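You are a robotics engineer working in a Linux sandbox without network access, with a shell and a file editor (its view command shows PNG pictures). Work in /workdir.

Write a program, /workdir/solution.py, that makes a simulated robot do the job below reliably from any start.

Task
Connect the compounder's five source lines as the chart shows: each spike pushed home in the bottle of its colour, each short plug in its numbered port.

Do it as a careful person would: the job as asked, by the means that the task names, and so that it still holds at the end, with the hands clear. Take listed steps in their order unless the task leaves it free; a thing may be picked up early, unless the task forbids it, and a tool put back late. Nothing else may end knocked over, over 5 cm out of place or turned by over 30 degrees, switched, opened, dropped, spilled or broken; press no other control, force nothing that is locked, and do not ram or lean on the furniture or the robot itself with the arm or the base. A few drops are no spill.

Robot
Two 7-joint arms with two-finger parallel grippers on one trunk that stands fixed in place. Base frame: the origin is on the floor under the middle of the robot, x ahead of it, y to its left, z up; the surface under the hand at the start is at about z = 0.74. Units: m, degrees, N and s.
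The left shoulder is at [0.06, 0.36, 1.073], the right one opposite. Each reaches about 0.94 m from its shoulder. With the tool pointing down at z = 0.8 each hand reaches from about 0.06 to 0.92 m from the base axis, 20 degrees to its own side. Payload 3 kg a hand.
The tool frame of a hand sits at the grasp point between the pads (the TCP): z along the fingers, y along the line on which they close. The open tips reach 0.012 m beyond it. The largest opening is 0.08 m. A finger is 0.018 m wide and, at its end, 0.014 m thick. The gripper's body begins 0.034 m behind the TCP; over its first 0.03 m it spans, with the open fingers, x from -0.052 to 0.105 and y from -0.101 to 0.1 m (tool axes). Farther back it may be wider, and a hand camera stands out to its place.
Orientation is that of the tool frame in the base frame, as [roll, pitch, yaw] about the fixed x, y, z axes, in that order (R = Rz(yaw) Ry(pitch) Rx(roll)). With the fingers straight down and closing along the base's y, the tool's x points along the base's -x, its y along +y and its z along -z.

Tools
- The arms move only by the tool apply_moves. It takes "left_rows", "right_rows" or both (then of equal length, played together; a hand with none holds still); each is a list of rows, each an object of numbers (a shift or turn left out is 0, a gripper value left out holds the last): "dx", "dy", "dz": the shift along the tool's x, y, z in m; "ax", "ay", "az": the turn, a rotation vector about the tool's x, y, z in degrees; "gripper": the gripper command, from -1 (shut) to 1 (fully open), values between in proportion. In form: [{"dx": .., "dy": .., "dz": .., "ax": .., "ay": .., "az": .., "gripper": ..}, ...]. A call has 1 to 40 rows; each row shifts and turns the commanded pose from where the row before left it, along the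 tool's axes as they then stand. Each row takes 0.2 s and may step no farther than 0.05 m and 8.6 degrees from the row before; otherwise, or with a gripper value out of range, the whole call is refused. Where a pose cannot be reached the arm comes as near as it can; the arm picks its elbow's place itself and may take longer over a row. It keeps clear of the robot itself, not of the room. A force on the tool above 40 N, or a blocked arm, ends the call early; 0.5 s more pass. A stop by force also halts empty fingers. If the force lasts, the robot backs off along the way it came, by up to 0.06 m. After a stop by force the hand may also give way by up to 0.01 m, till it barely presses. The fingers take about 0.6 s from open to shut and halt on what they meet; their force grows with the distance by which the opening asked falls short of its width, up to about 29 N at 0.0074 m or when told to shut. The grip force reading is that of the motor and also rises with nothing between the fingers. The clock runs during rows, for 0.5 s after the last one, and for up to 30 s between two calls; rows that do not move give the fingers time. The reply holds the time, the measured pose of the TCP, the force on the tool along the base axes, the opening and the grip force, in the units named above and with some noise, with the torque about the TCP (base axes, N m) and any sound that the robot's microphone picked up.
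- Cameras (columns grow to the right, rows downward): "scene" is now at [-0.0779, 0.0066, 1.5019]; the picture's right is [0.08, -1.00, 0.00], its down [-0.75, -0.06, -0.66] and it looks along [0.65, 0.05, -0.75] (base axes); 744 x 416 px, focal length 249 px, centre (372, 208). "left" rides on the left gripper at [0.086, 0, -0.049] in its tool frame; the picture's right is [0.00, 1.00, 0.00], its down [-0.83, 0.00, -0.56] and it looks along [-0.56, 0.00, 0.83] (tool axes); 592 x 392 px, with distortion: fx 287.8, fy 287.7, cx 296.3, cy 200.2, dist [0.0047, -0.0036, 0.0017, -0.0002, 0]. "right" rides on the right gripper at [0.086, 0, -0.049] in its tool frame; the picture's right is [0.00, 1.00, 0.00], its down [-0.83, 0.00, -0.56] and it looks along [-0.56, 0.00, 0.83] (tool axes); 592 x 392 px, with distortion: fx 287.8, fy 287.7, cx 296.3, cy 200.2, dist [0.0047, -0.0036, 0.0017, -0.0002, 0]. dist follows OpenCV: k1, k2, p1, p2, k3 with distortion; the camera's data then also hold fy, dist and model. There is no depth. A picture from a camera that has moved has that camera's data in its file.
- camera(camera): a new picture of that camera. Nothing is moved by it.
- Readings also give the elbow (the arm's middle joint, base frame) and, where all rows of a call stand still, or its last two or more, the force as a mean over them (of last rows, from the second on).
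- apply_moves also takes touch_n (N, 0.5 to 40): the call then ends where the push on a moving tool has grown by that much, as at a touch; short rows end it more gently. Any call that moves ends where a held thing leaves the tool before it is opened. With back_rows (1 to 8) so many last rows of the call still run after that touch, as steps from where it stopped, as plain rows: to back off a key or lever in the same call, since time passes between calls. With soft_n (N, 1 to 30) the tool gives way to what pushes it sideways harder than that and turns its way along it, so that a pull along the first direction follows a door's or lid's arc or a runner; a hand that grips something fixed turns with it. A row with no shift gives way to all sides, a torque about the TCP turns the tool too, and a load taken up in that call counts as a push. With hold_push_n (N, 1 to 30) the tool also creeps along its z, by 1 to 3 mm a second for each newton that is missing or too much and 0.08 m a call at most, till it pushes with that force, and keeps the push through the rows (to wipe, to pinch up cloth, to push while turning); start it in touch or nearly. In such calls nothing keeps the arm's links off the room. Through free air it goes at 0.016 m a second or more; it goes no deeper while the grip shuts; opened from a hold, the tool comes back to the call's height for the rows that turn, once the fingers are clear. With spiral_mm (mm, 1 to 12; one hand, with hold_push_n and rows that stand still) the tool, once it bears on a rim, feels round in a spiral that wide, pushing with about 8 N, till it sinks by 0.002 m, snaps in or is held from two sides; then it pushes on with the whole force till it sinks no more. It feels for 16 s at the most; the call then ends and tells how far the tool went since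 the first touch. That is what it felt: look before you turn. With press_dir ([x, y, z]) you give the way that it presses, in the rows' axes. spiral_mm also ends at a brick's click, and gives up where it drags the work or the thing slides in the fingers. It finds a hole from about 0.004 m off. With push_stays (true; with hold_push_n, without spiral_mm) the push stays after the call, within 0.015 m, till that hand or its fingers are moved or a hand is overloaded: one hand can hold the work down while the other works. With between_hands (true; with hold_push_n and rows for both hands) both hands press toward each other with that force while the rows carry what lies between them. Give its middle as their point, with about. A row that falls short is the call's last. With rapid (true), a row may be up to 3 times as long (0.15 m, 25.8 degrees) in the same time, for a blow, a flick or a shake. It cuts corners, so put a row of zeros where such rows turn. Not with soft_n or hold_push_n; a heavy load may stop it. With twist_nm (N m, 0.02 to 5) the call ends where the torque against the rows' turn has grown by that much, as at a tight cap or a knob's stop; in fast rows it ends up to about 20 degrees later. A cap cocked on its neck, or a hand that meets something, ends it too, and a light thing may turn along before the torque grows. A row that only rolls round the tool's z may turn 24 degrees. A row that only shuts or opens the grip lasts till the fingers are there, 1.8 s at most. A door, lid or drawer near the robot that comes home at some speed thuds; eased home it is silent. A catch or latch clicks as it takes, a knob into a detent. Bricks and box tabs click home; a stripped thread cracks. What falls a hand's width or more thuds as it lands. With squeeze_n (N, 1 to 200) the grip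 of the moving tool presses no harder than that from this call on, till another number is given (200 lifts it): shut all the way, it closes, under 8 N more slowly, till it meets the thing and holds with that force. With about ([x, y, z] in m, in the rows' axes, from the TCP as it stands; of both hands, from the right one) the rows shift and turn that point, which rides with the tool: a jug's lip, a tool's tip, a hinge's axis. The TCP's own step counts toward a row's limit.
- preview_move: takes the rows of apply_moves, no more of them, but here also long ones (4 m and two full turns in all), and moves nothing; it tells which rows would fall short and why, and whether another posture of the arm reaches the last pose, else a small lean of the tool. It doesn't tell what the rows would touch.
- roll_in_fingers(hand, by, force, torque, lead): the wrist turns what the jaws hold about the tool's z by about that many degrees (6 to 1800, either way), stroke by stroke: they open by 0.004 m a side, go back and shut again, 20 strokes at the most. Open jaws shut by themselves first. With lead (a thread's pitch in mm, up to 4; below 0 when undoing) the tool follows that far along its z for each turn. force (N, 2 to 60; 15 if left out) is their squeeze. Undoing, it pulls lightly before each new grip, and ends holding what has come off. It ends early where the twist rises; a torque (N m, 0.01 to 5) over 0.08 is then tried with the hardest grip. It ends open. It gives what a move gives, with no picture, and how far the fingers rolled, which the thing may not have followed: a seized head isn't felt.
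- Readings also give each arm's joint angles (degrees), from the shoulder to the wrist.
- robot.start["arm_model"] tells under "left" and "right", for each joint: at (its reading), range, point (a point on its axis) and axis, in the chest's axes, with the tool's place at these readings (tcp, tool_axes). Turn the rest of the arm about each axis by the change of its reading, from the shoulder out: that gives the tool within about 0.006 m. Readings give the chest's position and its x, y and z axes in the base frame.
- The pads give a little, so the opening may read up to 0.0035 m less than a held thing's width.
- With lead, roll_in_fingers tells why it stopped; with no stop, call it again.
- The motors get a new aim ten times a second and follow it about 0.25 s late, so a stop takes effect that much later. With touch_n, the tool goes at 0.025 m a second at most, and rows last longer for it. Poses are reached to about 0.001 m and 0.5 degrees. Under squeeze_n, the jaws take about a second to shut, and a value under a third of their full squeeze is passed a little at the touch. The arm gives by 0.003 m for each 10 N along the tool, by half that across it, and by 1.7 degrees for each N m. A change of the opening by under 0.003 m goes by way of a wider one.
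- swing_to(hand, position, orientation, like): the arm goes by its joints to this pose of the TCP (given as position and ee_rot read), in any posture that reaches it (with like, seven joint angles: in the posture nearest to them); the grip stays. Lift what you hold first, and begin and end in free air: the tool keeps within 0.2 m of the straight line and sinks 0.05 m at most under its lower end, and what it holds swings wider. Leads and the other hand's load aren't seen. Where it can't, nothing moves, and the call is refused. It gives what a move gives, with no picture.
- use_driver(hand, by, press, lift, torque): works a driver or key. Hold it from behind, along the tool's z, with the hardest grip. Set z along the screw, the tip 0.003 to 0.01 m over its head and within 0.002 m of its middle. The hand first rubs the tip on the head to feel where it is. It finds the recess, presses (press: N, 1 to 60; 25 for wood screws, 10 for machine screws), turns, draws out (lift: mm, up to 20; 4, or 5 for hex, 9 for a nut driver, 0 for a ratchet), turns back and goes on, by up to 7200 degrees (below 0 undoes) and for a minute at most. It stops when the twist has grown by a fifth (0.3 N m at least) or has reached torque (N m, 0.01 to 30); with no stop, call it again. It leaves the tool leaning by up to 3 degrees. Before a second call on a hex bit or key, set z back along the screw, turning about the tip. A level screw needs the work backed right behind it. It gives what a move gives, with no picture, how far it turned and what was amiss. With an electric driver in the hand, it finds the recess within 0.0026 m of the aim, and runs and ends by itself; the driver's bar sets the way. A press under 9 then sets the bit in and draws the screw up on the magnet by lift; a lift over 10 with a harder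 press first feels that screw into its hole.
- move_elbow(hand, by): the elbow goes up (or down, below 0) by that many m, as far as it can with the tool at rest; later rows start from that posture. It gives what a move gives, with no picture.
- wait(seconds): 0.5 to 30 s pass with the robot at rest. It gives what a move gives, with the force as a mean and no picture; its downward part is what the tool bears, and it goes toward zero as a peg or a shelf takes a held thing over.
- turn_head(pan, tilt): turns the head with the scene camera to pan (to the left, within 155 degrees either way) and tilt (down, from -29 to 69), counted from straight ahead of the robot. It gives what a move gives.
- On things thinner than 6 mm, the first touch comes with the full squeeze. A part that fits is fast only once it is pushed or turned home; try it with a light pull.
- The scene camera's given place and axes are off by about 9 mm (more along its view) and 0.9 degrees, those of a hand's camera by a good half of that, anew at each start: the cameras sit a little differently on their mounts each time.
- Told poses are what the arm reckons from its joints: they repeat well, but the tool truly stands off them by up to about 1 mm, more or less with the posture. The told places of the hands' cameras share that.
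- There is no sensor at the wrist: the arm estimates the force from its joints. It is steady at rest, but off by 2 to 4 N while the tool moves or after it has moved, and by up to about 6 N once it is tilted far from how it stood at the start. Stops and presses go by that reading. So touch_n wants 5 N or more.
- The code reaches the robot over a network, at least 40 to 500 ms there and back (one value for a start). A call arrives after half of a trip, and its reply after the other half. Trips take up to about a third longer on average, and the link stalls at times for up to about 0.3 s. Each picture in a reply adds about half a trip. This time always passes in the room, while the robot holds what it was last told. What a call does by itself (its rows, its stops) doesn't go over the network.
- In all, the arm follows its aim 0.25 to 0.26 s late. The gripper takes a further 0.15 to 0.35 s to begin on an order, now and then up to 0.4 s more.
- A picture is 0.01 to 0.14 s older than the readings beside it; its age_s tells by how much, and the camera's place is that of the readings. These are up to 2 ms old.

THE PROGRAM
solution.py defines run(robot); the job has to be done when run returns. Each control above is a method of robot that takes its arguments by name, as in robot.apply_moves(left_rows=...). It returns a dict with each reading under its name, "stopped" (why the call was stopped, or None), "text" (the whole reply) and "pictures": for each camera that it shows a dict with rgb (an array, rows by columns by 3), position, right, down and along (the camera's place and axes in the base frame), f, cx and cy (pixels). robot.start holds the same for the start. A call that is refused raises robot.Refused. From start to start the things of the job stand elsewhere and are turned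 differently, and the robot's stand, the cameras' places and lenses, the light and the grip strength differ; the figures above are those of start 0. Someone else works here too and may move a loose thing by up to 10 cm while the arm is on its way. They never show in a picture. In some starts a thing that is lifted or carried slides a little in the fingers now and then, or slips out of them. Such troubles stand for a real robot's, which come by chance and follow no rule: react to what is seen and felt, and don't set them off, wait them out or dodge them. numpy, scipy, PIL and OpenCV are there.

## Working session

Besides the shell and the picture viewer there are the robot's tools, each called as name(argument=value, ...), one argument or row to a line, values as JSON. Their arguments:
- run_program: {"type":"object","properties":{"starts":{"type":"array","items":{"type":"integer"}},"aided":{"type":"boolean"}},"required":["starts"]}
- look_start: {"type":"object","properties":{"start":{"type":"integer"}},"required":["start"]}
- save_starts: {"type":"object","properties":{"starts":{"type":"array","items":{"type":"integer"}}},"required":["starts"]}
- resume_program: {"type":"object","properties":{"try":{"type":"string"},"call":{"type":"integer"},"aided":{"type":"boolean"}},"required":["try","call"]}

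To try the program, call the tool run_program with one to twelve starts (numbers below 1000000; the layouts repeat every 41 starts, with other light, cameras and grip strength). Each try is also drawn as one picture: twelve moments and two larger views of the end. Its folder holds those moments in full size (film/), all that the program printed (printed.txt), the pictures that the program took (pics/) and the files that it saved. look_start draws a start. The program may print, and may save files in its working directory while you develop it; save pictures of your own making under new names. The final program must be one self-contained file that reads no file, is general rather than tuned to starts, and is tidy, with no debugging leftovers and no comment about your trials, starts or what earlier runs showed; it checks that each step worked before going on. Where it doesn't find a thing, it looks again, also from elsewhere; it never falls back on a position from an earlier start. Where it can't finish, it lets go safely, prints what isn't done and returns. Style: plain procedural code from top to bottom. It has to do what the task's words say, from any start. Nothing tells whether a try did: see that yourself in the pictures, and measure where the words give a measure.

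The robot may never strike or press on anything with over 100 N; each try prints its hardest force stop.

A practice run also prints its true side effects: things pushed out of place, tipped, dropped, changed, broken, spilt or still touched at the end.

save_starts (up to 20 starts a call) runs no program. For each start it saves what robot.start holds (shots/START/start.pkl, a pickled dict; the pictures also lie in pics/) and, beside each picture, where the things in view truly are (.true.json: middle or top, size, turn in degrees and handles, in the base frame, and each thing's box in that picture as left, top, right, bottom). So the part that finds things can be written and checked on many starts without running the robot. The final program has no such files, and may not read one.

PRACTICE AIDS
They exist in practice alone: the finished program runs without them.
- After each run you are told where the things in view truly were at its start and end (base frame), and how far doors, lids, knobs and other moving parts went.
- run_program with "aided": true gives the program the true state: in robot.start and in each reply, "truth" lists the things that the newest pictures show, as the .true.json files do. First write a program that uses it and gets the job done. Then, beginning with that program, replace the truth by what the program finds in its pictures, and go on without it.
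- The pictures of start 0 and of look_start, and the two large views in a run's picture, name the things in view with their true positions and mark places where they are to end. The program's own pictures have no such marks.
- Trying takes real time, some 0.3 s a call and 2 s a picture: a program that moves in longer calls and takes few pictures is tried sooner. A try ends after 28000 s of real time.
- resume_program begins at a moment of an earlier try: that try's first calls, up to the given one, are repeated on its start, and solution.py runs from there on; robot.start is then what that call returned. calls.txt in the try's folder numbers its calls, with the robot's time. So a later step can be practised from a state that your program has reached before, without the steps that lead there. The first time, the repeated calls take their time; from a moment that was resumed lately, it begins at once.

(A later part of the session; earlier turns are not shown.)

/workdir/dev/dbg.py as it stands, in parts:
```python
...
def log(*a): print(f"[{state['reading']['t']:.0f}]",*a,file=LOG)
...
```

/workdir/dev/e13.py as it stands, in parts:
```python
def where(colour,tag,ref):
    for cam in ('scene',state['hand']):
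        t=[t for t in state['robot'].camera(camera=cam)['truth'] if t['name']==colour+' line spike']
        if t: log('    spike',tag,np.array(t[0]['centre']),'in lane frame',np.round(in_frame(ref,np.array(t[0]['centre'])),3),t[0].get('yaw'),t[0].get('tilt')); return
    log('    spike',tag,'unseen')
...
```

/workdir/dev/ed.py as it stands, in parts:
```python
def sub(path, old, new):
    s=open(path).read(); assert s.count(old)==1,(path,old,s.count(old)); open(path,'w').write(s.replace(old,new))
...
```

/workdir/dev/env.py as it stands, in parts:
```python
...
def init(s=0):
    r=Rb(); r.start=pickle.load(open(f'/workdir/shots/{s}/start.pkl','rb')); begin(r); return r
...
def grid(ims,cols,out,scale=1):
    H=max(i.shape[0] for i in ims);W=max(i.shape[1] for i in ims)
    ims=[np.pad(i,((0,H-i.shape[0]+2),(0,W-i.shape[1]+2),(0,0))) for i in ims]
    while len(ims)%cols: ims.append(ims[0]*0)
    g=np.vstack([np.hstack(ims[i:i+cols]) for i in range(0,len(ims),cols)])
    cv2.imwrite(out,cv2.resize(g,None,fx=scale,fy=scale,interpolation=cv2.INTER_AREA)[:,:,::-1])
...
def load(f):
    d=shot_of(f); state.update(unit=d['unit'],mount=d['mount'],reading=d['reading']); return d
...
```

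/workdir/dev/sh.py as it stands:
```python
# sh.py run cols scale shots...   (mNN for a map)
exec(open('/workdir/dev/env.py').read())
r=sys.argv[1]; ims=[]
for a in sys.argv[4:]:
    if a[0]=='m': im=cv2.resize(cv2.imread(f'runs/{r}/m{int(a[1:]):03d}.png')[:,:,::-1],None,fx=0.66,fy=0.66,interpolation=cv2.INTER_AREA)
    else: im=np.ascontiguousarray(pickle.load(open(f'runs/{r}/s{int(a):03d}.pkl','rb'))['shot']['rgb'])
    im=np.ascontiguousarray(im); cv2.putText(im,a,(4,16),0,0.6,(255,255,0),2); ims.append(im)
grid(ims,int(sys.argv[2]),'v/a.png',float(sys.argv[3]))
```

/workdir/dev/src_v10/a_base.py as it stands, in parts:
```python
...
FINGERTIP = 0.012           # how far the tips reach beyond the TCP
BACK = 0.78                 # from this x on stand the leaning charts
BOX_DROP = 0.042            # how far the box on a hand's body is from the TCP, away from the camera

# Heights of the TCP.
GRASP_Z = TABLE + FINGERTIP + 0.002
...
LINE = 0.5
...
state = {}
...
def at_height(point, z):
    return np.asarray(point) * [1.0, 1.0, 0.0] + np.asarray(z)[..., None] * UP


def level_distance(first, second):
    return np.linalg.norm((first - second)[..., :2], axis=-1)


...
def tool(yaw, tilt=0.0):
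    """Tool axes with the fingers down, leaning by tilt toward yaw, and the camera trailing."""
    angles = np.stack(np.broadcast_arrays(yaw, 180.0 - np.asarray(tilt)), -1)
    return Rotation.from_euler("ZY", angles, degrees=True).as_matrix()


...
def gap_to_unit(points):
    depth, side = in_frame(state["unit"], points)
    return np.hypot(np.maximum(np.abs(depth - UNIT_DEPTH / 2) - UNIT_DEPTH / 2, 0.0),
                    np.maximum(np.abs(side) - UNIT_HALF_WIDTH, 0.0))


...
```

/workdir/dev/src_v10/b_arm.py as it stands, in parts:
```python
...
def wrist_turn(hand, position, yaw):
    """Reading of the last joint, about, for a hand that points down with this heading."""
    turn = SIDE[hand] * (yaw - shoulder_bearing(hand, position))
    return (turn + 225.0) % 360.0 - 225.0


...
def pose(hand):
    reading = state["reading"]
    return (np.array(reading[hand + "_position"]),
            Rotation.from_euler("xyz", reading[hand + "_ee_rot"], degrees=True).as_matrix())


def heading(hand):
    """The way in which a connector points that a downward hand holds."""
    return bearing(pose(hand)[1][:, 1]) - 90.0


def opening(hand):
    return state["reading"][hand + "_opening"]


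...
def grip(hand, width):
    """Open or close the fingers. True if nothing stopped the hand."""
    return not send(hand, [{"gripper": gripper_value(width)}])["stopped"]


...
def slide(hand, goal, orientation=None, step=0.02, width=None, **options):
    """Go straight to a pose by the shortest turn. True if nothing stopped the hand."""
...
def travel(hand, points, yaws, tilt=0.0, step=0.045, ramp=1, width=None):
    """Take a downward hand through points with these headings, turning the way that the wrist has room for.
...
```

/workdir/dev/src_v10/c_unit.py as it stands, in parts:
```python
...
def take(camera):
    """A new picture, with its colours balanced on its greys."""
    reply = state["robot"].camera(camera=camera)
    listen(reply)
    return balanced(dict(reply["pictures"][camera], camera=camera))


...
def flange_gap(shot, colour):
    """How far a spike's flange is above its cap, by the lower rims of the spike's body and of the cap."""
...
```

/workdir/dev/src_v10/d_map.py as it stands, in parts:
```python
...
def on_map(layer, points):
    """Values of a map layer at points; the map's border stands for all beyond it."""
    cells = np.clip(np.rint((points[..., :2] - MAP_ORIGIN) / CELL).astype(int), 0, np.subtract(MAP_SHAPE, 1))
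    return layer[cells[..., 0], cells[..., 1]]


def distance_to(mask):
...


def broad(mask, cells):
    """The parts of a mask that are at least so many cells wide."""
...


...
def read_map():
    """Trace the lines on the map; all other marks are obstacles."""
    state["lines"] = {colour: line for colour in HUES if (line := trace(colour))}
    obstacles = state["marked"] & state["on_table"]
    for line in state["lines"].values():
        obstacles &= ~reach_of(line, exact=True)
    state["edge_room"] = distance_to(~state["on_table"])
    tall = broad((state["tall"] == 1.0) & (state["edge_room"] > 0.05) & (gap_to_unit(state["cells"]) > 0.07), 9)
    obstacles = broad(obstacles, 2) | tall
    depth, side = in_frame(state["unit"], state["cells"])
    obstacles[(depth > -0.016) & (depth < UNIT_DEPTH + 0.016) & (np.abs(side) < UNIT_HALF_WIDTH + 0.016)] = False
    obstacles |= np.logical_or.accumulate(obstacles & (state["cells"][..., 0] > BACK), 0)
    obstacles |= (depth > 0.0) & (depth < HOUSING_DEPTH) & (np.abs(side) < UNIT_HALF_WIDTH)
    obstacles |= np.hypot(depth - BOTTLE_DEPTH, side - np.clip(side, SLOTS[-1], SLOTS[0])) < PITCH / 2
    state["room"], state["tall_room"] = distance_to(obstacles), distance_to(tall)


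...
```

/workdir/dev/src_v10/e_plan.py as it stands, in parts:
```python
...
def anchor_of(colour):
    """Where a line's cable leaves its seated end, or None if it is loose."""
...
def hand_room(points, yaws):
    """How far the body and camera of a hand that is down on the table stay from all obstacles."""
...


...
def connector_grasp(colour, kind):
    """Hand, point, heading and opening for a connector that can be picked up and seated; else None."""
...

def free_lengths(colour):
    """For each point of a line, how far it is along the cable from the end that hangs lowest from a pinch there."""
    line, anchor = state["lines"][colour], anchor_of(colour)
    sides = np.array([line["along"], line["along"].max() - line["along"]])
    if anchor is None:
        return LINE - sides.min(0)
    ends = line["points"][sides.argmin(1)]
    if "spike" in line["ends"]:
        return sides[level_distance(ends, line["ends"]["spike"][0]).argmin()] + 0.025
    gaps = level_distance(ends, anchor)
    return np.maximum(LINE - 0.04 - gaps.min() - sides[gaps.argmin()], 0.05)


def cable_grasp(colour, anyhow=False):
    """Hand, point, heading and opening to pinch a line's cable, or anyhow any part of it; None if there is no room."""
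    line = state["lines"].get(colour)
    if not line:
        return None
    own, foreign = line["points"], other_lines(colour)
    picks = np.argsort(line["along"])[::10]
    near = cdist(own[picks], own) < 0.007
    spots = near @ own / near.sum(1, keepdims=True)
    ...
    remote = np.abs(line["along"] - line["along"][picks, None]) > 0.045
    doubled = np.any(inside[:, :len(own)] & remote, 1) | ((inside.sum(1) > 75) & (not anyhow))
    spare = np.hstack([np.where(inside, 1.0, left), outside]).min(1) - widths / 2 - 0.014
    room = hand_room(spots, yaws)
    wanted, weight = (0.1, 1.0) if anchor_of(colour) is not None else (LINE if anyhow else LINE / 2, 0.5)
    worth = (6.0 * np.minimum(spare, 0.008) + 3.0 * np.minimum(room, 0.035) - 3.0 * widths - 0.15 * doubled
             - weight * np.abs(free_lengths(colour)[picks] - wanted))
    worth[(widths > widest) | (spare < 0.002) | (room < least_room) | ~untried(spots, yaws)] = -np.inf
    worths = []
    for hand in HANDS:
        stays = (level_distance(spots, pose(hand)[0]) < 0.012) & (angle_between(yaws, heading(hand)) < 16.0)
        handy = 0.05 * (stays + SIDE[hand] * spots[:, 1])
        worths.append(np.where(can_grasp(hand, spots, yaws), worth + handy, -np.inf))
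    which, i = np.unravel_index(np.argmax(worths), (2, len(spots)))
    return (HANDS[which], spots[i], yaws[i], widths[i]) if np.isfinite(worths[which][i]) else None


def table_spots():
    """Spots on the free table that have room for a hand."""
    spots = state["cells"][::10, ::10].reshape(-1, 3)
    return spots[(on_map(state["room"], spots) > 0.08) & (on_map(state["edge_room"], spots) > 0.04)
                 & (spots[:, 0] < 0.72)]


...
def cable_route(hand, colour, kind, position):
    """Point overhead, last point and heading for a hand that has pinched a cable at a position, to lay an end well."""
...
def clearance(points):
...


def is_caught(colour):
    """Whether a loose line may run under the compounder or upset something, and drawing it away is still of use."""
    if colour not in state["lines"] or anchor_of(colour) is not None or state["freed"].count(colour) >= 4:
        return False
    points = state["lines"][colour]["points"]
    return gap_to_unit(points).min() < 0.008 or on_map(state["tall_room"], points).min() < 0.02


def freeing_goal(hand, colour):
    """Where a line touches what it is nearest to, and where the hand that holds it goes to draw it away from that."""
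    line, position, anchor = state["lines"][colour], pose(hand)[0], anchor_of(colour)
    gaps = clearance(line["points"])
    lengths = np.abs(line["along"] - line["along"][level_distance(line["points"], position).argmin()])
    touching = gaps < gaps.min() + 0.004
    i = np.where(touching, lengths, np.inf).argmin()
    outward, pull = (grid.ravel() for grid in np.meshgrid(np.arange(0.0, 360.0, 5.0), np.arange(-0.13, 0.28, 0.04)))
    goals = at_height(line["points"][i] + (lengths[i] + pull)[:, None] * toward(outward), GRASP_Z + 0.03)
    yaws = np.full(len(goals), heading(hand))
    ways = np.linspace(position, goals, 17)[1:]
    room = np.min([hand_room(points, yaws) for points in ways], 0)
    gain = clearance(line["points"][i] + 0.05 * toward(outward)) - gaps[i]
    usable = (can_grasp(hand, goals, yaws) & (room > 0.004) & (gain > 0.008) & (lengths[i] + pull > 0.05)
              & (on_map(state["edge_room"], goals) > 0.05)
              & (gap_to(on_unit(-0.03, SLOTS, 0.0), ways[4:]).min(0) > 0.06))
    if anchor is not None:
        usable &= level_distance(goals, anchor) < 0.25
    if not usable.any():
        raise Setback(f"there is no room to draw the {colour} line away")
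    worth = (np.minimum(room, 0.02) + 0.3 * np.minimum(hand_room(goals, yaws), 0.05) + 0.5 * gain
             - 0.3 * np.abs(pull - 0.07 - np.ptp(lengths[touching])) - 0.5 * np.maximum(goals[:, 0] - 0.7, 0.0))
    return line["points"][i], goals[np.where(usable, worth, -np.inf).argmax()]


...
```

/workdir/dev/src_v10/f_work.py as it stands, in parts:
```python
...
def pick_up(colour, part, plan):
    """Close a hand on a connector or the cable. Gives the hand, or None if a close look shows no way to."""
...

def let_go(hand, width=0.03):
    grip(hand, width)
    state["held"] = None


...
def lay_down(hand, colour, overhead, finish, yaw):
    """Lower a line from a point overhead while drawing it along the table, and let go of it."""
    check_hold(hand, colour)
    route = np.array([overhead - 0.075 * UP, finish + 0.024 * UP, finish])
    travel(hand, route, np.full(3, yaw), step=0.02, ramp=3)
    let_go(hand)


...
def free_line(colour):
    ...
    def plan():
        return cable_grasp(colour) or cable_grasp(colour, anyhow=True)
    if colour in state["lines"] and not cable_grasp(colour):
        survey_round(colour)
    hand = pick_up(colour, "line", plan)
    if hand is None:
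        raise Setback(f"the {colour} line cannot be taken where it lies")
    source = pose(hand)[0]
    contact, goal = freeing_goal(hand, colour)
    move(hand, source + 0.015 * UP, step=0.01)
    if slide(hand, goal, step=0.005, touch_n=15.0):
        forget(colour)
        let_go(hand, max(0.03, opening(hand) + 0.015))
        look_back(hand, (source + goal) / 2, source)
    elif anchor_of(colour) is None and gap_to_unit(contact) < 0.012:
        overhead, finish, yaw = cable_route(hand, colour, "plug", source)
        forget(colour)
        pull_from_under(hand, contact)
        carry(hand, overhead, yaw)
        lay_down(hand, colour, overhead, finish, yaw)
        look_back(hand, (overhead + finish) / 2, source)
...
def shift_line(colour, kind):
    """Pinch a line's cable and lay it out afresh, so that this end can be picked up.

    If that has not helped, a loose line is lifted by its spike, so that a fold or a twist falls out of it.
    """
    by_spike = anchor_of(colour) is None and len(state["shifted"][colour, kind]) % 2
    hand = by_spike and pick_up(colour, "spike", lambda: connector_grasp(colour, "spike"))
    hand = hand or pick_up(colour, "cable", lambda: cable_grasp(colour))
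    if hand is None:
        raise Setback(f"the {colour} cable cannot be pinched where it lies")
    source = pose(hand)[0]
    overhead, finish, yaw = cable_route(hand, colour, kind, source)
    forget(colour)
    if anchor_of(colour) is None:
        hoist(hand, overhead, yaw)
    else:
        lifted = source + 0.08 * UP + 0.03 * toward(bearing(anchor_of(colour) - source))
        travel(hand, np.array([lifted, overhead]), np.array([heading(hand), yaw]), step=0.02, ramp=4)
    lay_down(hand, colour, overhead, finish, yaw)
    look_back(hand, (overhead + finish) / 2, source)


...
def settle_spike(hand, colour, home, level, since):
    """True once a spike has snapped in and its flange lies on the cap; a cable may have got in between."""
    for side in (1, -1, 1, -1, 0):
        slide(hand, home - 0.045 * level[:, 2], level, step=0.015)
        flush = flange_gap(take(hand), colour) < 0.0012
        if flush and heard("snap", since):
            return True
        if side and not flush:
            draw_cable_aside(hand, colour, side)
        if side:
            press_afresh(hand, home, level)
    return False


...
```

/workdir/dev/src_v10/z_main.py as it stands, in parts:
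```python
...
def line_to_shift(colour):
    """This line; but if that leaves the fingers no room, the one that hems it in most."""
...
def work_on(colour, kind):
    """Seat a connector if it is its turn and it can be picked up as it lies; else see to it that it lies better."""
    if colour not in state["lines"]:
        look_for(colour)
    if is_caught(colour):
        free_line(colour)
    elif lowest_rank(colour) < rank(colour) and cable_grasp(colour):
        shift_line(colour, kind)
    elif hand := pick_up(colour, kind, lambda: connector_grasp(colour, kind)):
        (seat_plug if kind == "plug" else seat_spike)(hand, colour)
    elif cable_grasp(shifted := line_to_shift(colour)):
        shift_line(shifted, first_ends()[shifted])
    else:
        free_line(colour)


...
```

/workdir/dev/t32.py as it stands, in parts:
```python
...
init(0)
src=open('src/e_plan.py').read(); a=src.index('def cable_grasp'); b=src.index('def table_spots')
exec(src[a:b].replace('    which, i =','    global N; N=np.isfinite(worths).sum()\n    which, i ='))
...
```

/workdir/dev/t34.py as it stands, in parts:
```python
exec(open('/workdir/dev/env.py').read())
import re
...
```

View /workdir/v/a.png

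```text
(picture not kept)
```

```bash
cd /workdir; ls runs/065_start118/*.pkz | head -20 | xargs -n1 basename | tr '\n' ' '; cat > dev/t35.py <<'E'
exec(open('/workdir/dev/env.py').read())
import gzip,re
src=open('src/e_plan.py').read(); a=src.index('def cable_grasp'); b=src.index('def table_spots')
exec(src[a:b].replace('    worths = []\n','    print("   spots",usable.sum(),"of",len(usable),"width ok",(widths<=widest).sum(),"spare",((widths<=widest)&(spare>=0.002)).sum(),"room",((widths<=widest)&(spare>=0.002)&(room>=least_room)).sum(),"fin",np.isfinite(worth).sum(), "best room",room[(widths<=widest)&(spare>=0.002)].max(initial=-1))\n    worths = []\n'))
def und(f):
    st=pickle.load(gzip.open(f)); init(0); state.update(st); lines=st['lines']; read_map(); state['lines']=lines
for f in sorted(glob.glob('runs/065_start118/d0*.pkz')):
    t=int(f[-8:-4])
    if not 360<t<800: continue
    und(f); c='yellow'; l=state['lines'].get(c)
    if not l: continue
    print(t,'caught',is_caught(c),'tall',on_map(state['tall_room'],l['points']).min().round(3),'len',l['along'].max().round(2),'thick',np.array(l['thick'])[:,:2].round(3).tolist(),list(l['ends']),'failed',len(state['failed']))
    print('  plug',connector_grasp(c,'plug'),'spike',connector_grasp(c,'spike')); print('  cable',cable_grasp(c)); print('  any',cable_grasp(c,True))
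E
python dev/t35.py
```

```text
d0056.pkz d0106.pkz d0159.pkz d0194.pkz d0241.pkz d0288.pkz d0327.pkz d0369.pkz d0427.pkz d0490.pkz d0557.pkz d0617.pkz d0654.pkz d0695.pkz d0731.pkz d0775.pkz d0812.pkz d0887.pkz d0957.pkz d1005.pkz 369 caught True tall 0.0 len 0.48 thick [[0.704, 0.302], [0.684, 0.262]] ['spike', 'plug'] failed 0
  plug None spike None
   spots 64 of 95 width ok 774 spare 774 room 0 fin 0 best room 0.006
  cable None
   spots 95 of 95 width ok 4104 spare 4104 room 153 fin 153 best room 0.0367876
  any ('left', array([0.6834, 0.2561, 0.743 ]), np.float64(85.0), np.float64(0.04303333965918313))
427 caught True tall 0.0 len 0.47 thick [[0.702, 0.3], [0.682, 0.26]] ['spike', 'plug'] failed 0
  plug None spike None
   spots 61 of 90 width ok 764 spare 764 room 0 fin 0 best room 0.0056000003
  cable None
   spots 90 of 90 width ok 3910 spare 3910 room 230 fin 230 best room 0.037575196
  any ('left', array([0.6849, 0.2533, 0.743 ]), np.float64(95.0), np.float64(0.03850238777320735))
490 caught True tall 0.0 len 0.47 thick [[0.702, 0.3], [0.68, 0.262]] ['spike', 'plug'] failed 0
  plug None spike None
   spots 59 of 88 width ok 718 spare 718 room 0 fin 0 best room 0.006
  cable None
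   spots 88 of 88 width ok 3774 spare 3774 room 194 fin 194 best room 0.036356594
  any ('left', array([0.6834, 0.2541, 0.743 ]), np.float64(95.0), np.float64(0.03901320835144867))
557 caught True tall 0.0 len 0.47 thick [[0.702, 0.3], [0.68, 0.262]] ['spike', 'plug'] failed 0
  plug None spike None
   spots 60 of 89 width ok 736 spare 736 room 2 fin 2 best room 0.014393801
  cable ('left', array([0.6488, 0.2869, 0.743 ]), np.float64(90.0), np.float64(0.05168421052631599))
   spots 89 of 89 width ok 3868 spare 3868 room 205 fin 205 best room 0.037150398
  any ('left', array([0.6853, 0.2528, 0.743 ]), np.float64(95.0), np.float64(0.03922089657513402))
617 caught True tall 0.0 len 0.47 thick [[0.704, 0.3], [0.68, 0.262]] ['spike', 'plug'] failed 0
  plug None spike None
   spots 60 of 89 width ok 722 spare 722 room 3 fin 3 best room 0.0151814
  cable ('left', array([0.5159, 0.3877, 0.743 ]), np.float64(0.0), np.float64(0.054666666666666745))
   spots 89 of 89 width ok 3828 spare 3828 room 225 fin 225 best room 0.036356594
  any ('left', array([0.6833, 0.254 , 0.743 ]), np.float64(95.0), np.float64(0.03903472798502137))
654 caught False tall 0.052 len 0.25 thick [[0.618, 0.272], [0.636, 0.282], [0.598, 0.272], [0.544, 0.276]] [] failed 0
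  plug None spike None
   spots 22 of 87 width ok 282 spare 282 room 282 fin 282 best room 0.13995662
  cable ('left', array([0.5137, 0.2798, 0.743 ]), np.float64(0.0), np.float64(0.022))
   spots 87 of 87 width ok 3832 spare 3832 room 2736 fin 2736 best room 0.16338916
  any ('left', array([0.4128, 0.2829, 0.743 ]), np.float64(10.0), np.float64(0.022))
695 caught False tall 0.243 len 0.24 thick [[0.41, 0.456], [0.39, 0.46], [0.326, 0.568], [0.308, 0.618]] [] failed 0
  plug None spike None
   spots 22 of 82 width ok 24 spare 24 room 24 fin 24 best room 0.123969
  cable None
   spots 82 of 82 width ok 3060 spare 3060 room 3060 fin 3060 best room 0.1523938
  any ('left', array([0.3112, 0.6422, 0.743 ]), np.float64(65.0), np.float64(0.022))
731 caught False tall 0.296 len 0.29 thick [[0.382, 0.522], [0.336, 0.52], [0.27, 0.684], [0.286, 0.632]] ['plug'] failed 0
  plug None spike None
   spots 29 of 86 width ok 72 spare 72 room 72 fin 72 best room 0.137969
  cable None
   spots 86 of 86 width ok 2580 spare 2580 room 2580 fin 2580 best room 0.22269459
  any ('left', array([0.2738, 0.7073, 0.743 ]), np.float64(75.0), np.float64(0.022))
775 caught False tall 0.367 len 0.25 thick [[0.346, 0.59], [0.314, 0.6], [0.272, 0.77], [0.28, 0.704]] ['spike', 'plug'] failed 0
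  plug None spike None
   spots 23 of 83 width ok 64 spare 64 room 64 fin 64 best room 0.18945119
  cable ('left', array([0.2766, 0.7382, 0.743 ]), np.float64(90.0), np.float64(0.022))
   spots 83 of 83 width ok 2768 spare 2768 room 2768 fin 2768 best room 0.20732716
  any ('left', array([0.2841, 0.7975, 0.743 ]), np.float64(55.0), np.float64(0.022))
```

```bash
cd /workdir; python - <<'E'
exec(open('/workdir/dev/ed.py').read())
sub('src/a_base.py','BACK = 0.78                 # from this x on stand the leaning charts\n',
 'BACK = 0.78                 # from this x on stand the leaning charts\nASIDE = 0.72                # no line is laid farther to either side\n')
sub('src/d_map.py','''    state["edge_room"] = distance_to(~state["on_table"])
    tall = broad((state["tall"] == 1.0) & (state["edge_room"] > 0.05) & (gap_to_unit(state["cells"]) > 0.07), 9)
''','''    to_edge = distance_to(~state["on_table"])
    state["edge_room"] = np.minimum(to_edge, ASIDE - np.abs(state["cells"][..., 1]))
    tall = broad((state["tall"] == 1.0) & (to_edge > 0.05) & (gap_to_unit(state["cells"]) > 0.07), 9)
''')
sub('src/e_plan.py','''def free_lengths(colour):''','''def is_folded(colour):
    """Whether a loose line shows only about half of its length, with a connector in that."""
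    line = state["lines"].get(colour)
    return bool(line and line["thick"]) and anchor_of(colour) is None and line["along"].max() < 0.65 * LINE


def free_lengths(colour):''')
sub('src/e_plan.py','''    if anchor is None:
        return LINE - sides.min(0)
    ends = line["points"][sides.argmin(1)]
''','''    ends = line["points"][sides.argmin(1)]
    if is_folded(colour):
        return LINE - sides[level_distance(ends, line["thick"][0]).argmin()]
    if anchor is None:
        return LINE - sides.min(0)
''')
sub('src/e_plan.py','''    """Where a line touches what it is nearest to, and where the hand that holds it goes to draw it away from that."""''',
'''    """Where a line touches what it is nearest to; the point and heading at which its hand has drawn it away."""''')
sub('src/e_plan.py','''    outward, pull = (grid.ravel() for grid in np.meshgrid(np.arange(0.0, 360.0, 5.0), np.arange(-0.13, 0.28, 0.04)))
''','''    outward, pull, turn = (grid.ravel() for grid in np.meshgrid(
        np.arange(0.0, 360.0, 5.0), np.arange(-0.13, 0.28, 0.04), [0.0, -25.0, 25.0, -50.0, 50.0]))
''')
sub('src/e_plan.py','''    yaws = np.full(len(goals), heading(hand))
    ways = np.linspace(position, goals, 17)[1:]
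    room = np.min([hand_room(points, yaws) for points in ways], 0)
''','''    yaws = heading(hand) + turn
    ways = np.linspace(position, goals, 17)[1:]
    room = np.min([hand_room(*poses) for poses in zip(ways, np.linspace(heading(hand), yaws, 17)[1:])], 0)
''')
sub('src/e_plan.py','''    worth = (np.minimum(room, 0.02) + 0.3 * np.minimum(hand_room(goals, yaws), 0.05) + 0.5 * gain
             - 0.3 * np.abs(pull - 0.07 - np.ptp(lengths[touching])) - 0.5 * np.maximum(goals[:, 0] - 0.7, 0.0))
    return line["points"][i], goals[np.where(usable, worth, -np.inf).argmax()]
''','''    worth = (np.minimum(room, 0.02) + 0.3 * np.minimum(hand_room(goals, yaws), 0.05) + 0.5 * gain - 0.001 * np.abs(turn)
             - 0.3 * np.abs(pull - 0.07 - np.ptp(lengths[touching])) - 0.5 * np.maximum(goals[:, 0] - 0.7, 0.0))
    best = np.where(usable, worth, -np.inf).argmax()
    return line["points"][i], goals[best], yaws[best]
''')
sub('src/f_work.py','''    contact, goal = freeing_goal(hand, colour)''','''    contact, goal, yaw = freeing_goal(hand, colour)''')
sub('src/f_work.py','''    if slide(hand, goal, step=0.005, touch_n=15.0):''','''    if slide(hand, goal, tool(yaw), step=0.005, touch_n=15.0):''')
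sub('src/f_work.py','''    If that has not helped, a loose line is lifted by its spike, so that a fold or a twist falls out of it.
    """
    by_spike = anchor_of(colour) is None and len(state["shifted"][colour, kind]) % 2
    hand = by_spike and pick_up(colour, "spike", lambda: connector_grasp(colour, "spike"))
''','''    If that has not helped, a loose line is lifted by an end, so that a fold or a twist falls out of it.
    """
    by_end = anchor_of(colour) is None and (len(state["shifted"][colour, kind]) % 2 or not cable_grasp(colour))
    hand = by_end and pick_up(colour, "spike", lambda: connector_grasp(colour, "spike"))
    if by_end and is_folded(colour):
        hand = hand or pick_up(colour, "line", lambda: cable_grasp(colour, anyhow=True))
''')
sub('src/f_work.py','''    travel(hand, route, np.full(3, yaw), step=0.02, ramp=3)
    let_go(hand)
''','''    travel(hand, route, np.full(3, yaw), step=0.02, ramp=3)
    let_go(hand)
''')
sub('src/f_work.py','''def let_go(hand, width=0.03):
    grip(hand, width)
''','''def let_go(hand, width=None):
    grip(hand, width or max(0.03, opening(hand) + 0.014))
''')
s=open('src/f_work.py').read().replace('let_go(hand, max(0.03, opening(hand) + 0.015))','let_go(hand)'); open('src/f_work.py','w').write(s)
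sub('src/f_work.py','''        flush = flange_gap(take(hand), colour) < 0.0012
''','''        flush = flange_gap(take(hand), colour) < (0.0012 if side else 0.002)
''')
sub('src/z_main.py','''    elif cable_grasp(shifted := line_to_shift(colour)):
''','''    elif cable_grasp(shifted := line_to_shift(colour)) or is_folded(colour) and lies_clear(colour):
''')
sub('src/e_plan.py','''def is_caught(colour):''','''def lies_clear(colour):
    return clearance(state["lines"][colour]["points"]).min() > 0.03


def is_caught(colour):''')
E
cat > dev/t36.py <<'E'
exec(open('/workdir/dev/env.py').read())
import gzip,re
def und(f):
    st=pickle.load(gzip.open(f)); init(0); state.update(st); lines=st['lines']; read_map(); state['lines']=lines
def put(hand,p,yaw):
    state['reading']=dict(state['reading']); state['reading'][hand+'_position']=at_height(p,GRASP_Z).tolist()
    state['reading'][hand+'_ee_rot']=Rotation.from_matrix(tool(yaw)).as_euler('xyz',degrees=True).tolist()
for t in (369,427,557,654,695,731,775):
    und(f'runs/065_start118/d{t:04d}.pkz'); c='yellow'; l=state['lines'][c]
    g=cable_grasp(c,True); print(t,'folded',is_folded(c),'clear',lies_clear(c),'thick0',l['thick'][0][:2],'any',g,'cable',cable_grasp(c))
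    put(*g[:3]); t0=time.time()
    try: print('    ',freeing_goal(g[0],c) if is_caught(c) else cable_route(g[0],c,'plug',pose(g[0])[0]),round(time.time()-t0,1))
    except Setback as e: print('    ',e)
E
python dev/t36.py; cat > dev/t37.py <<'E'
exec(open('/workdir/dev/env.py').read())
import gzip,re
init(0)
for r in sorted(glob.glob('runs/06[05]_start*')):
    W={int(m[1]):m[2] for m in re.finditer(r'\[(\d+)\] work_on (\w+)',open(r+'/log.txt').read())}
    for f in sorted(glob.glob(r+'/d*.pkz')):
        t=int(f[-8:-4]); c=W.get(t) or W.get(t+1)
        st=pickle.load(gzip.open(f)); state.update(st)
        if c and is_folded(c):
            l=state['lines'][c]; print(r[5:],t,c,l['along'].max().round(2),list(l['ends']),len(l['thick']),'shifts',len(state['shifted'][c,'plug']))
E
python dev/t37.py
```

```text
369 folded False clear False thick0 [0.704 0.302] any ('left', array([0.6834, 0.2561, 0.743 ]), np.float64(85.0), np.float64(0.04303333965918313)) cable None
     (array([0.67 , 0.358, 0.743]), array([0.3398, 0.0809, 0.784 ]), np.float64(60.0)) 0.2
427 folded False clear False thick0 [0.702 0.3  ] any ('left', array([0.6849, 0.2533, 0.743 ]), np.float64(95.0), np.float64(0.03850238777320735)) cable None
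     (array([0.66 , 0.36 , 0.743]), array([0.3316, 0.0845, 0.784 ]), np.float64(-240.0)) 0.2
557 folded False clear False thick0 [0.702 0.3  ] any ('left', array([0.6853, 0.2528, 0.743 ]), np.float64(95.0), np.float64(0.03922089657513402)) cable ('left', array([0.6488, 0.2869, 0.743 ]), np.float64(90.0), np.float64(0.05168421052631599))
     (array([0.66 , 0.36 , 0.743]), array([0.3326, 0.0853, 0.784 ]), np.float64(-240.0)) 0.2
654 folded True clear True thick0 [0.618 0.272] any ('left', array([0.5281, 0.2778, 0.743 ]), np.float64(350.0), np.float64(0.022630956320353255)) cable ('left', array([0.442 , 0.2895, 0.743 ]), np.float64(0.0), np.float64(0.022))
     (array([0.4617, 0.3102, 1.171 ]), array([0.4043, 0.6361, 0.77  ]), np.float64(460.0)) 0.1
695 folded True clear True thick0 [0.41  0.456] any ('left', array([0.4215, 0.4479, 0.743 ]), np.float64(335.0), np.float64(0.03230409461890057)) cable None
     (array([0.3783, 0.6098, 1.25  ]), array([0.4495, 0.2061, 0.77  ]), np.float64(280.0)) 0.1
731 folded True clear True thick0 [0.382 0.522] any ('left', array([0.3859, 0.5162, 0.743 ]), np.float64(310.0), np.float64(0.02786890658389659)) cable None
     (array([0.3783, 0.6098, 1.25  ]), array([0.4495, 0.2061, 0.77  ]), np.float64(280.0)) 0.1
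775 folded True clear True thick0 [0.346 0.59 ] any ('left', array([0.3507, 0.5788, 0.743 ]), np.float64(115.0), np.float64(0.02710820314164339)) cable ('left', array([0.2841, 0.7975, 0.743 ]), np.float64(60.0), np.float64(0.022))
     (array([0.4417, 0.2502, 1.25  ]), array([0.3705, 0.6539, 0.77  ]), np.float64(280.0)) 0.1
060_start111 467 purple 0.24 [] 4 shifts 0
060_start111 505 purple 0.24 [] 2 shifts 1
060_start113 367 purple 0.25 ['spike'] 1 shifts 0
060_start138 382 purple 0.32 ['spike', 'plug'] 2 shifts 0
065_start116 952 green 0.25 ['plug', 'spike'] 3 shifts 1
065_start116 1000 green 0.27 ['plug', 'spike'] 3 shifts 2
065_start118 654 yellow 0.25 [] 4 shifts 0
065_start118 695 yellow 0.24 [] 4 shifts 1
065_start118 731 yellow 0.29 ['plug'] 4 shifts 1
065_start118 775 yellow 0.25 ['spike', 'plug'] 4 shifts 1
065_start118 1456 yellow 0.13 [] 3 shifts 2
065_start120 411 red 0.2 ['spike'] 1 shifts 0
065_start120 456 red 0.3 ['spike', 'plug'] 2 shifts 0
065_start120 495 red 0.18 [] 3 shifts 0
065_start120 844 purple 0.24 ['spike'] 4 shifts 1
065_start120 879 purple 0.24 ['spike', 'plug'] 2 shifts 1
065_start131 224 green 0.29 ['spike', 'plug'] 3 shifts 1
065_start131 279 green 0.26 ['spike', 'plug'] 3 shifts 2
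065_start131 318 green 0.24 ['plug'] 4 shifts 3
065_start131 363 green 0.24 ['spike', 'plug'] 3 shifts 4
065_start131 401 green 0.21 [] 3 shifts 5
065_start131 444 green 0.25 ['spike', 'plug'] 4 shifts 6
065_start131 496 green 0.25 ['spike'] 3 shifts 7
065_start131 535 green 0.25 [] 4 shifts 8
065_start131 574 green 0.24 [] 4 shifts 9
065_start131 623 green 0.25 [] 4 shifts 10
065_start131 665 green 0.24 [] 4 shifts 11
065_start131 703 green 0.25 [] 4 shifts 12
065_start131 746 green 0.25 [] 4 shifts 13
065_start131 788 green 0.22 [] 3 shifts 14
065_start131 956 green 0.25 [] 4 shifts 14
065_start131 998 green 0.26 ['spike', 'plug'] 3 shifts 15
```

```bash
cd /workdir; python - <<'E'
exec(open('/workdir/dev/ed.py').read())
sub('src/e_plan.py','''              & (on_map(state["edge_room"], goals) > 0.05)
''','''              & (np.abs(wrist_turn(hand, goals, yaws) - wrist_turn(hand, position, heading(hand))) < 120.0)
              & (on_map(state["edge_room"], goals) > 0.05)
''')
E
python dev/t36.py | head -6; sh dev/lg.sh 065_start131 170 1060 | grep -v -e elbow -e housing | cut -c1-130 | grep -v -e 'shift_line' | head -90
```

```text
369 folded False clear False thick0 [0.704 0.302] any ('left', array([0.6834, 0.2561, 0.743 ]), np.float64(85.0), np.float64(0.04303333965918313)) cable None
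     (array([0.67 , 0.358, 0.743]), array([0.3398, 0.0809, 0.784 ]), np.float64(60.0)) 0.2
427 folded False clear False thick0 [0.702 0.3  ] any ('left', array([0.6849, 0.2533, 0.743 ]), np.float64(95.0), np.float64(0.03850238777320735)) cable None
     (array([0.66 , 0.36 , 0.743]), array([0.3744, 0.16  , 0.784 ]), np.float64(-290.0)) 0.2
557 folded False clear False thick0 [0.702 0.3  ] any ('left', array([0.6853, 0.2528, 0.743 ]), np.float64(95.0), np.float64(0.03922089657513402)) cable ('left', array([0.6488, 0.2869, 0.743 ]), np.float64(90.0), np.float64(0.05168421052631599))
     (array([0.66 , 0.36 , 0.743]), array([0.3755, 0.1608, 0.784 ]), np.float64(-290.0)) 0.2
(23) [173]    landed [-0.001 -0.016] 1 graspable
[173] work_on green plug
(24) [192]    grasp right [ 0.5255 -0.0863] 30 0.054 
[201]    closed 0.0073 0.7533
[201]    cable_route -> (([ 0.445 , -0.2887,  1.0721]), ([ 0.3289, -0.0876,  0.77  ]), (390.0))
(25) (26) [225] work_on green plug
(27) [233]    grasp right [ 0.3431 -0.0782] 345 0.022 
[242]    closed 0.0038 0.7533
[242]    cable_route -> (([ 0.3106, -0.1966,  1.2183]), ([ 0.6661, -0.326 ,  0.77  ]), (160.0))
(28) (29) [279] work_on green plug
(30) [287]    grasp right [ 0.6284 -0.3087] 135 0.022 
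[296]    closed 0.0032 0.7532
[296]    cable_route -> (([ 0.4506, -0.2766,  1.167 ]), ([ 0.7578, -0.3884,  0.77  ]), (160.0))
(31) [318] work_on green plug
(32) [327]    grasp right [ 0.7411 -0.3909] 150 0.022 
[337]    closed 0.0032 0.7533
[337]    cable_route -> (([ 0.6277, -0.3664,  1.2074]), ([ 0.3462, -0.1303,  0.77  ]), (320.0))
(33) (34) [363] work_on green plug
(35) [370]    grasp right [ 0.373 -0.123] 135 0.035 
[380]    closed 0.0032 0.7538
[380]    cable_route -> (([ 0.3417, -0.1698,  1.1821]), ([0.2823, 0.1671, 0.77  ]), (460.0))
(36) (37) [402] work_on green plug
(38) [411]    grasp right [0.2809 0.1749] 105 0.034 
[420]    closed 0.0032 0.7533
[420]    cable_route -> (([ 0.4417, -0.1298,  1.2217]), ([0.3755, 0.246 , 0.77  ]), (460.0))
(39) (40) [444] work_on green plug
(41) [452]    grasp right [0.3398 0.3098] 135 0.023 
[459]    ! row 1 (right hand): the force on the tool passed its limit at 40 N (the readings are from  [] [0.3407 0.3101 0.7524] [0
[461]    closed 0.0032 0.7534
[461]    cable_route -> (([ 0.4617, -0.1898,  1.2391]), ([0.3924, 0.2032, 0.77  ]), (460.0))
(43) [496] work_on green plug
(44) [502]    grasp left [0.408  0.1406] 270 0.022 
[511]    closed 0.0032 0.7533
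[511]    cable_route -> (([ 0.3583, -0.2298,  1.202 ]), ([0.4211, 0.1267, 0.77  ]), (260.0))
(45) (46) [535] work_on green plug
(47) [544]    grasp left [0.4239 0.1   ] 255 0.022 
[553]    closed 0.0032 0.7533
[553]    cable_route -> (([0.4183, 0.1298, 1.1708]), ([ 0.4757, -0.1959,  0.77  ]), (280.0))
(48) (49) [574] work_on green plug
(50) [589]    grasp right [ 0.5009 -0.202 ] 90 0.022 
[598]    closed 0.0032 0.7533
[598]    cable_route -> (([ 0.4306, -0.2366,  1.1837]), ([ 0.7536, -0.3541,  0.77  ]), (160.0))
(51) (52) [624] work_on green plug
(53) [633]    grasp right [ 0.7469 -0.344 ] 150 0.022 
[641]    closed 0.0032 0.7521
[641]    cable_route -> (([ 0.7094, -0.3434,  1.1806]), ([ 0.3893, -0.2269,  0.77  ]), (340.0))
(54) (55) [666] work_on green plug
(56) [674]    grasp right [ 0.4001 -0.2384] 0 0.027 
[684]    closed 0.0032 0.7536
[684]    cable_route -> (([ 0.3706, -0.2366,  1.1795]), ([ 0.6896, -0.3527,  0.77  ]), (340.0))
(57) (58) [704] work_on green plug
(59) [710]    grasp right [ 0.74 -0.36] 15 0.022 
[719]    closed 0.0032 0.7534
[719]    cable_route -> (([ 0.6277, -0.3664,  1.2244]), ([ 0.3332, -0.1193,  0.77  ]), (500.0))
(60) (61) [746] work_on green plug
(62) [756]    grasp right [ 0.4063 -0.1454] 120 0.022 
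[765]    closed 0.0046 0.7533
[765]    cable_route -> (([ 0.3923, -0.1536,  1.1952]), ([ 0.6645, -0.3819,  0.77  ]), (140.0))
(63) (64) [789] work_on green plug
(65) [798]    grasp right [ 0.676 -0.398] 300 0.027 
[803]   SETBACK in work_on ('green', 'plug')
[803] tidy_up
[806] check_seats
[809] survey_table
(67) (68) (69) (70) [830] work_on red plug
(71) [841]    grasp right [ 0.7574 -0.2003] 12 0.023 
[848]    closed 0.0136 0.7526
[848]    route [ 0.3283 -0.147   1.22  ] 76.0 spike at [ 0.3236 -0.1664]
(72) [864]    depth 6.0 [] 0.0136
[872]    pushed red plug [ 0.0001 -0.     -0.0003] ['heard: snap'] 5
(73) (74) [880]    landed [ 0.008 -0.046] -12 graspable
[880] work_on purple plug
(75) [889]    grasp left [0.4145 0.4409] 0 0.022 
[898]    closed 0.0028 0.7533
[898]    cable_route -> (([0.485 , 0.3913, 1.085 ]), ([0.3625, 0.6035, 0.77  ]), (390.0))
(76) [915] work_on purple plug
(77) [920]    grasp left [0.4621 0.4094] -58 0.023 
[926]    closed 0.0136 0.7539
[926]    route [0.3705 0.3128 1.22  ] -89.0 spike at [0.37   0.3328]
(78) [941]    depth 7.5 [] 0.0136
[949]    pushed purple plug [-0.0009 -0.     -0.    ] ['heard: snap'] 6
(79) (80) [956]    landed [-0.03  -0.012] -8 graspable
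[956] work_on green plug
(81) [966]    grasp right [ 0.5938 -0.3554] 0 0.022 
[975]    closed 0.0049 0.7532
[975]    cable_route -> (([ 0.6077, -0.3064,  1.2477]), ([ 0.2954, -0.0444,  0.77  ]), (320.0))
(82) (83) [998] work_on green plug
(84) [1015]    grasp left [ 0.4084 -0.1722] -70 0.025  risk 1.0
[1021]    closed 0.0136 0.7541
[1021]    cable_route -> (([0.4617, 0.3502, 1.25  ]), ([0.3905, 0.7539, 0.77  ]), (460.0))
```

```bash
cd /workdir; python - <<'E'
import glob,re
for f in sorted(glob.glob('runs/046_*/log.txt')+glob.glob('runs/056_*/log.txt')+glob.glob('runs/06[05]_*/log.txt')):
    L=open(f).read().splitlines(); c=None; why=''
    for i,l in enumerate(L):
        m=re.match(r'\[(\d+)\] (shift_line|free_line) (\w+)',l)
        if m: c=m[3]; why=m[2]
        m=re.match(r'\[(\d+)\]    grasp \w+ \[.*\] -?\d+ ([\d.]+)',l)
        if m and float(m[2])>0.036:
            rest='\n'.join(L[i:]); cl=re.search(r'closed ([\d.]+)',rest)
            seg=rest.split(f'pushed {c}')[0]
            print(f[5:-8],m[1],why,c,m[2],'closed',cl and cl[1],'further moves',len(re.findall(f'(shift_line|free_line) {c}',seg)))
E
python dev/sh.py 065_start131 4 0.7 m23 24 25 27 28 33 36 39 48 54 60 63
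```

```text
046_start36 552 free_line yellow 0.055 closed 0.0027 further moves 2
046_start40 358 free_line yellow 0.051 closed 0.003 further moves 0
046_start61 503 free_line purple 0.038 closed 0.0029 further moves 1
056_start67 965 shift_line red 0.039 closed 0.0032 further moves 6
056_start75 1276 free_line green 0.048 closed None further moves 4
056_start75 1366 free_line green 0.041 closed None further moves 2
056_start83 397 free_line green 0.039 closed 0.0026 further moves 0
056_start97 353 free_line purple 0.05 closed 0.0343 further moves 6
060_start138 354 free_line purple 0.05 closed 0.0343 further moves 3
065_start118 451 free_line yellow 0.038 closed 0.0264 further moves 12
065_start118 577 free_line yellow 0.037 closed 0.0268 further moves 11
065_start118 628 free_line yellow 0.054 closed 0.0073 further moves 10
065_start122 515 free_line yellow 0.049 closed 0.0027 further moves 0
065_start131 192 shift_line green 0.054 closed 0.0073 further moves 16
```

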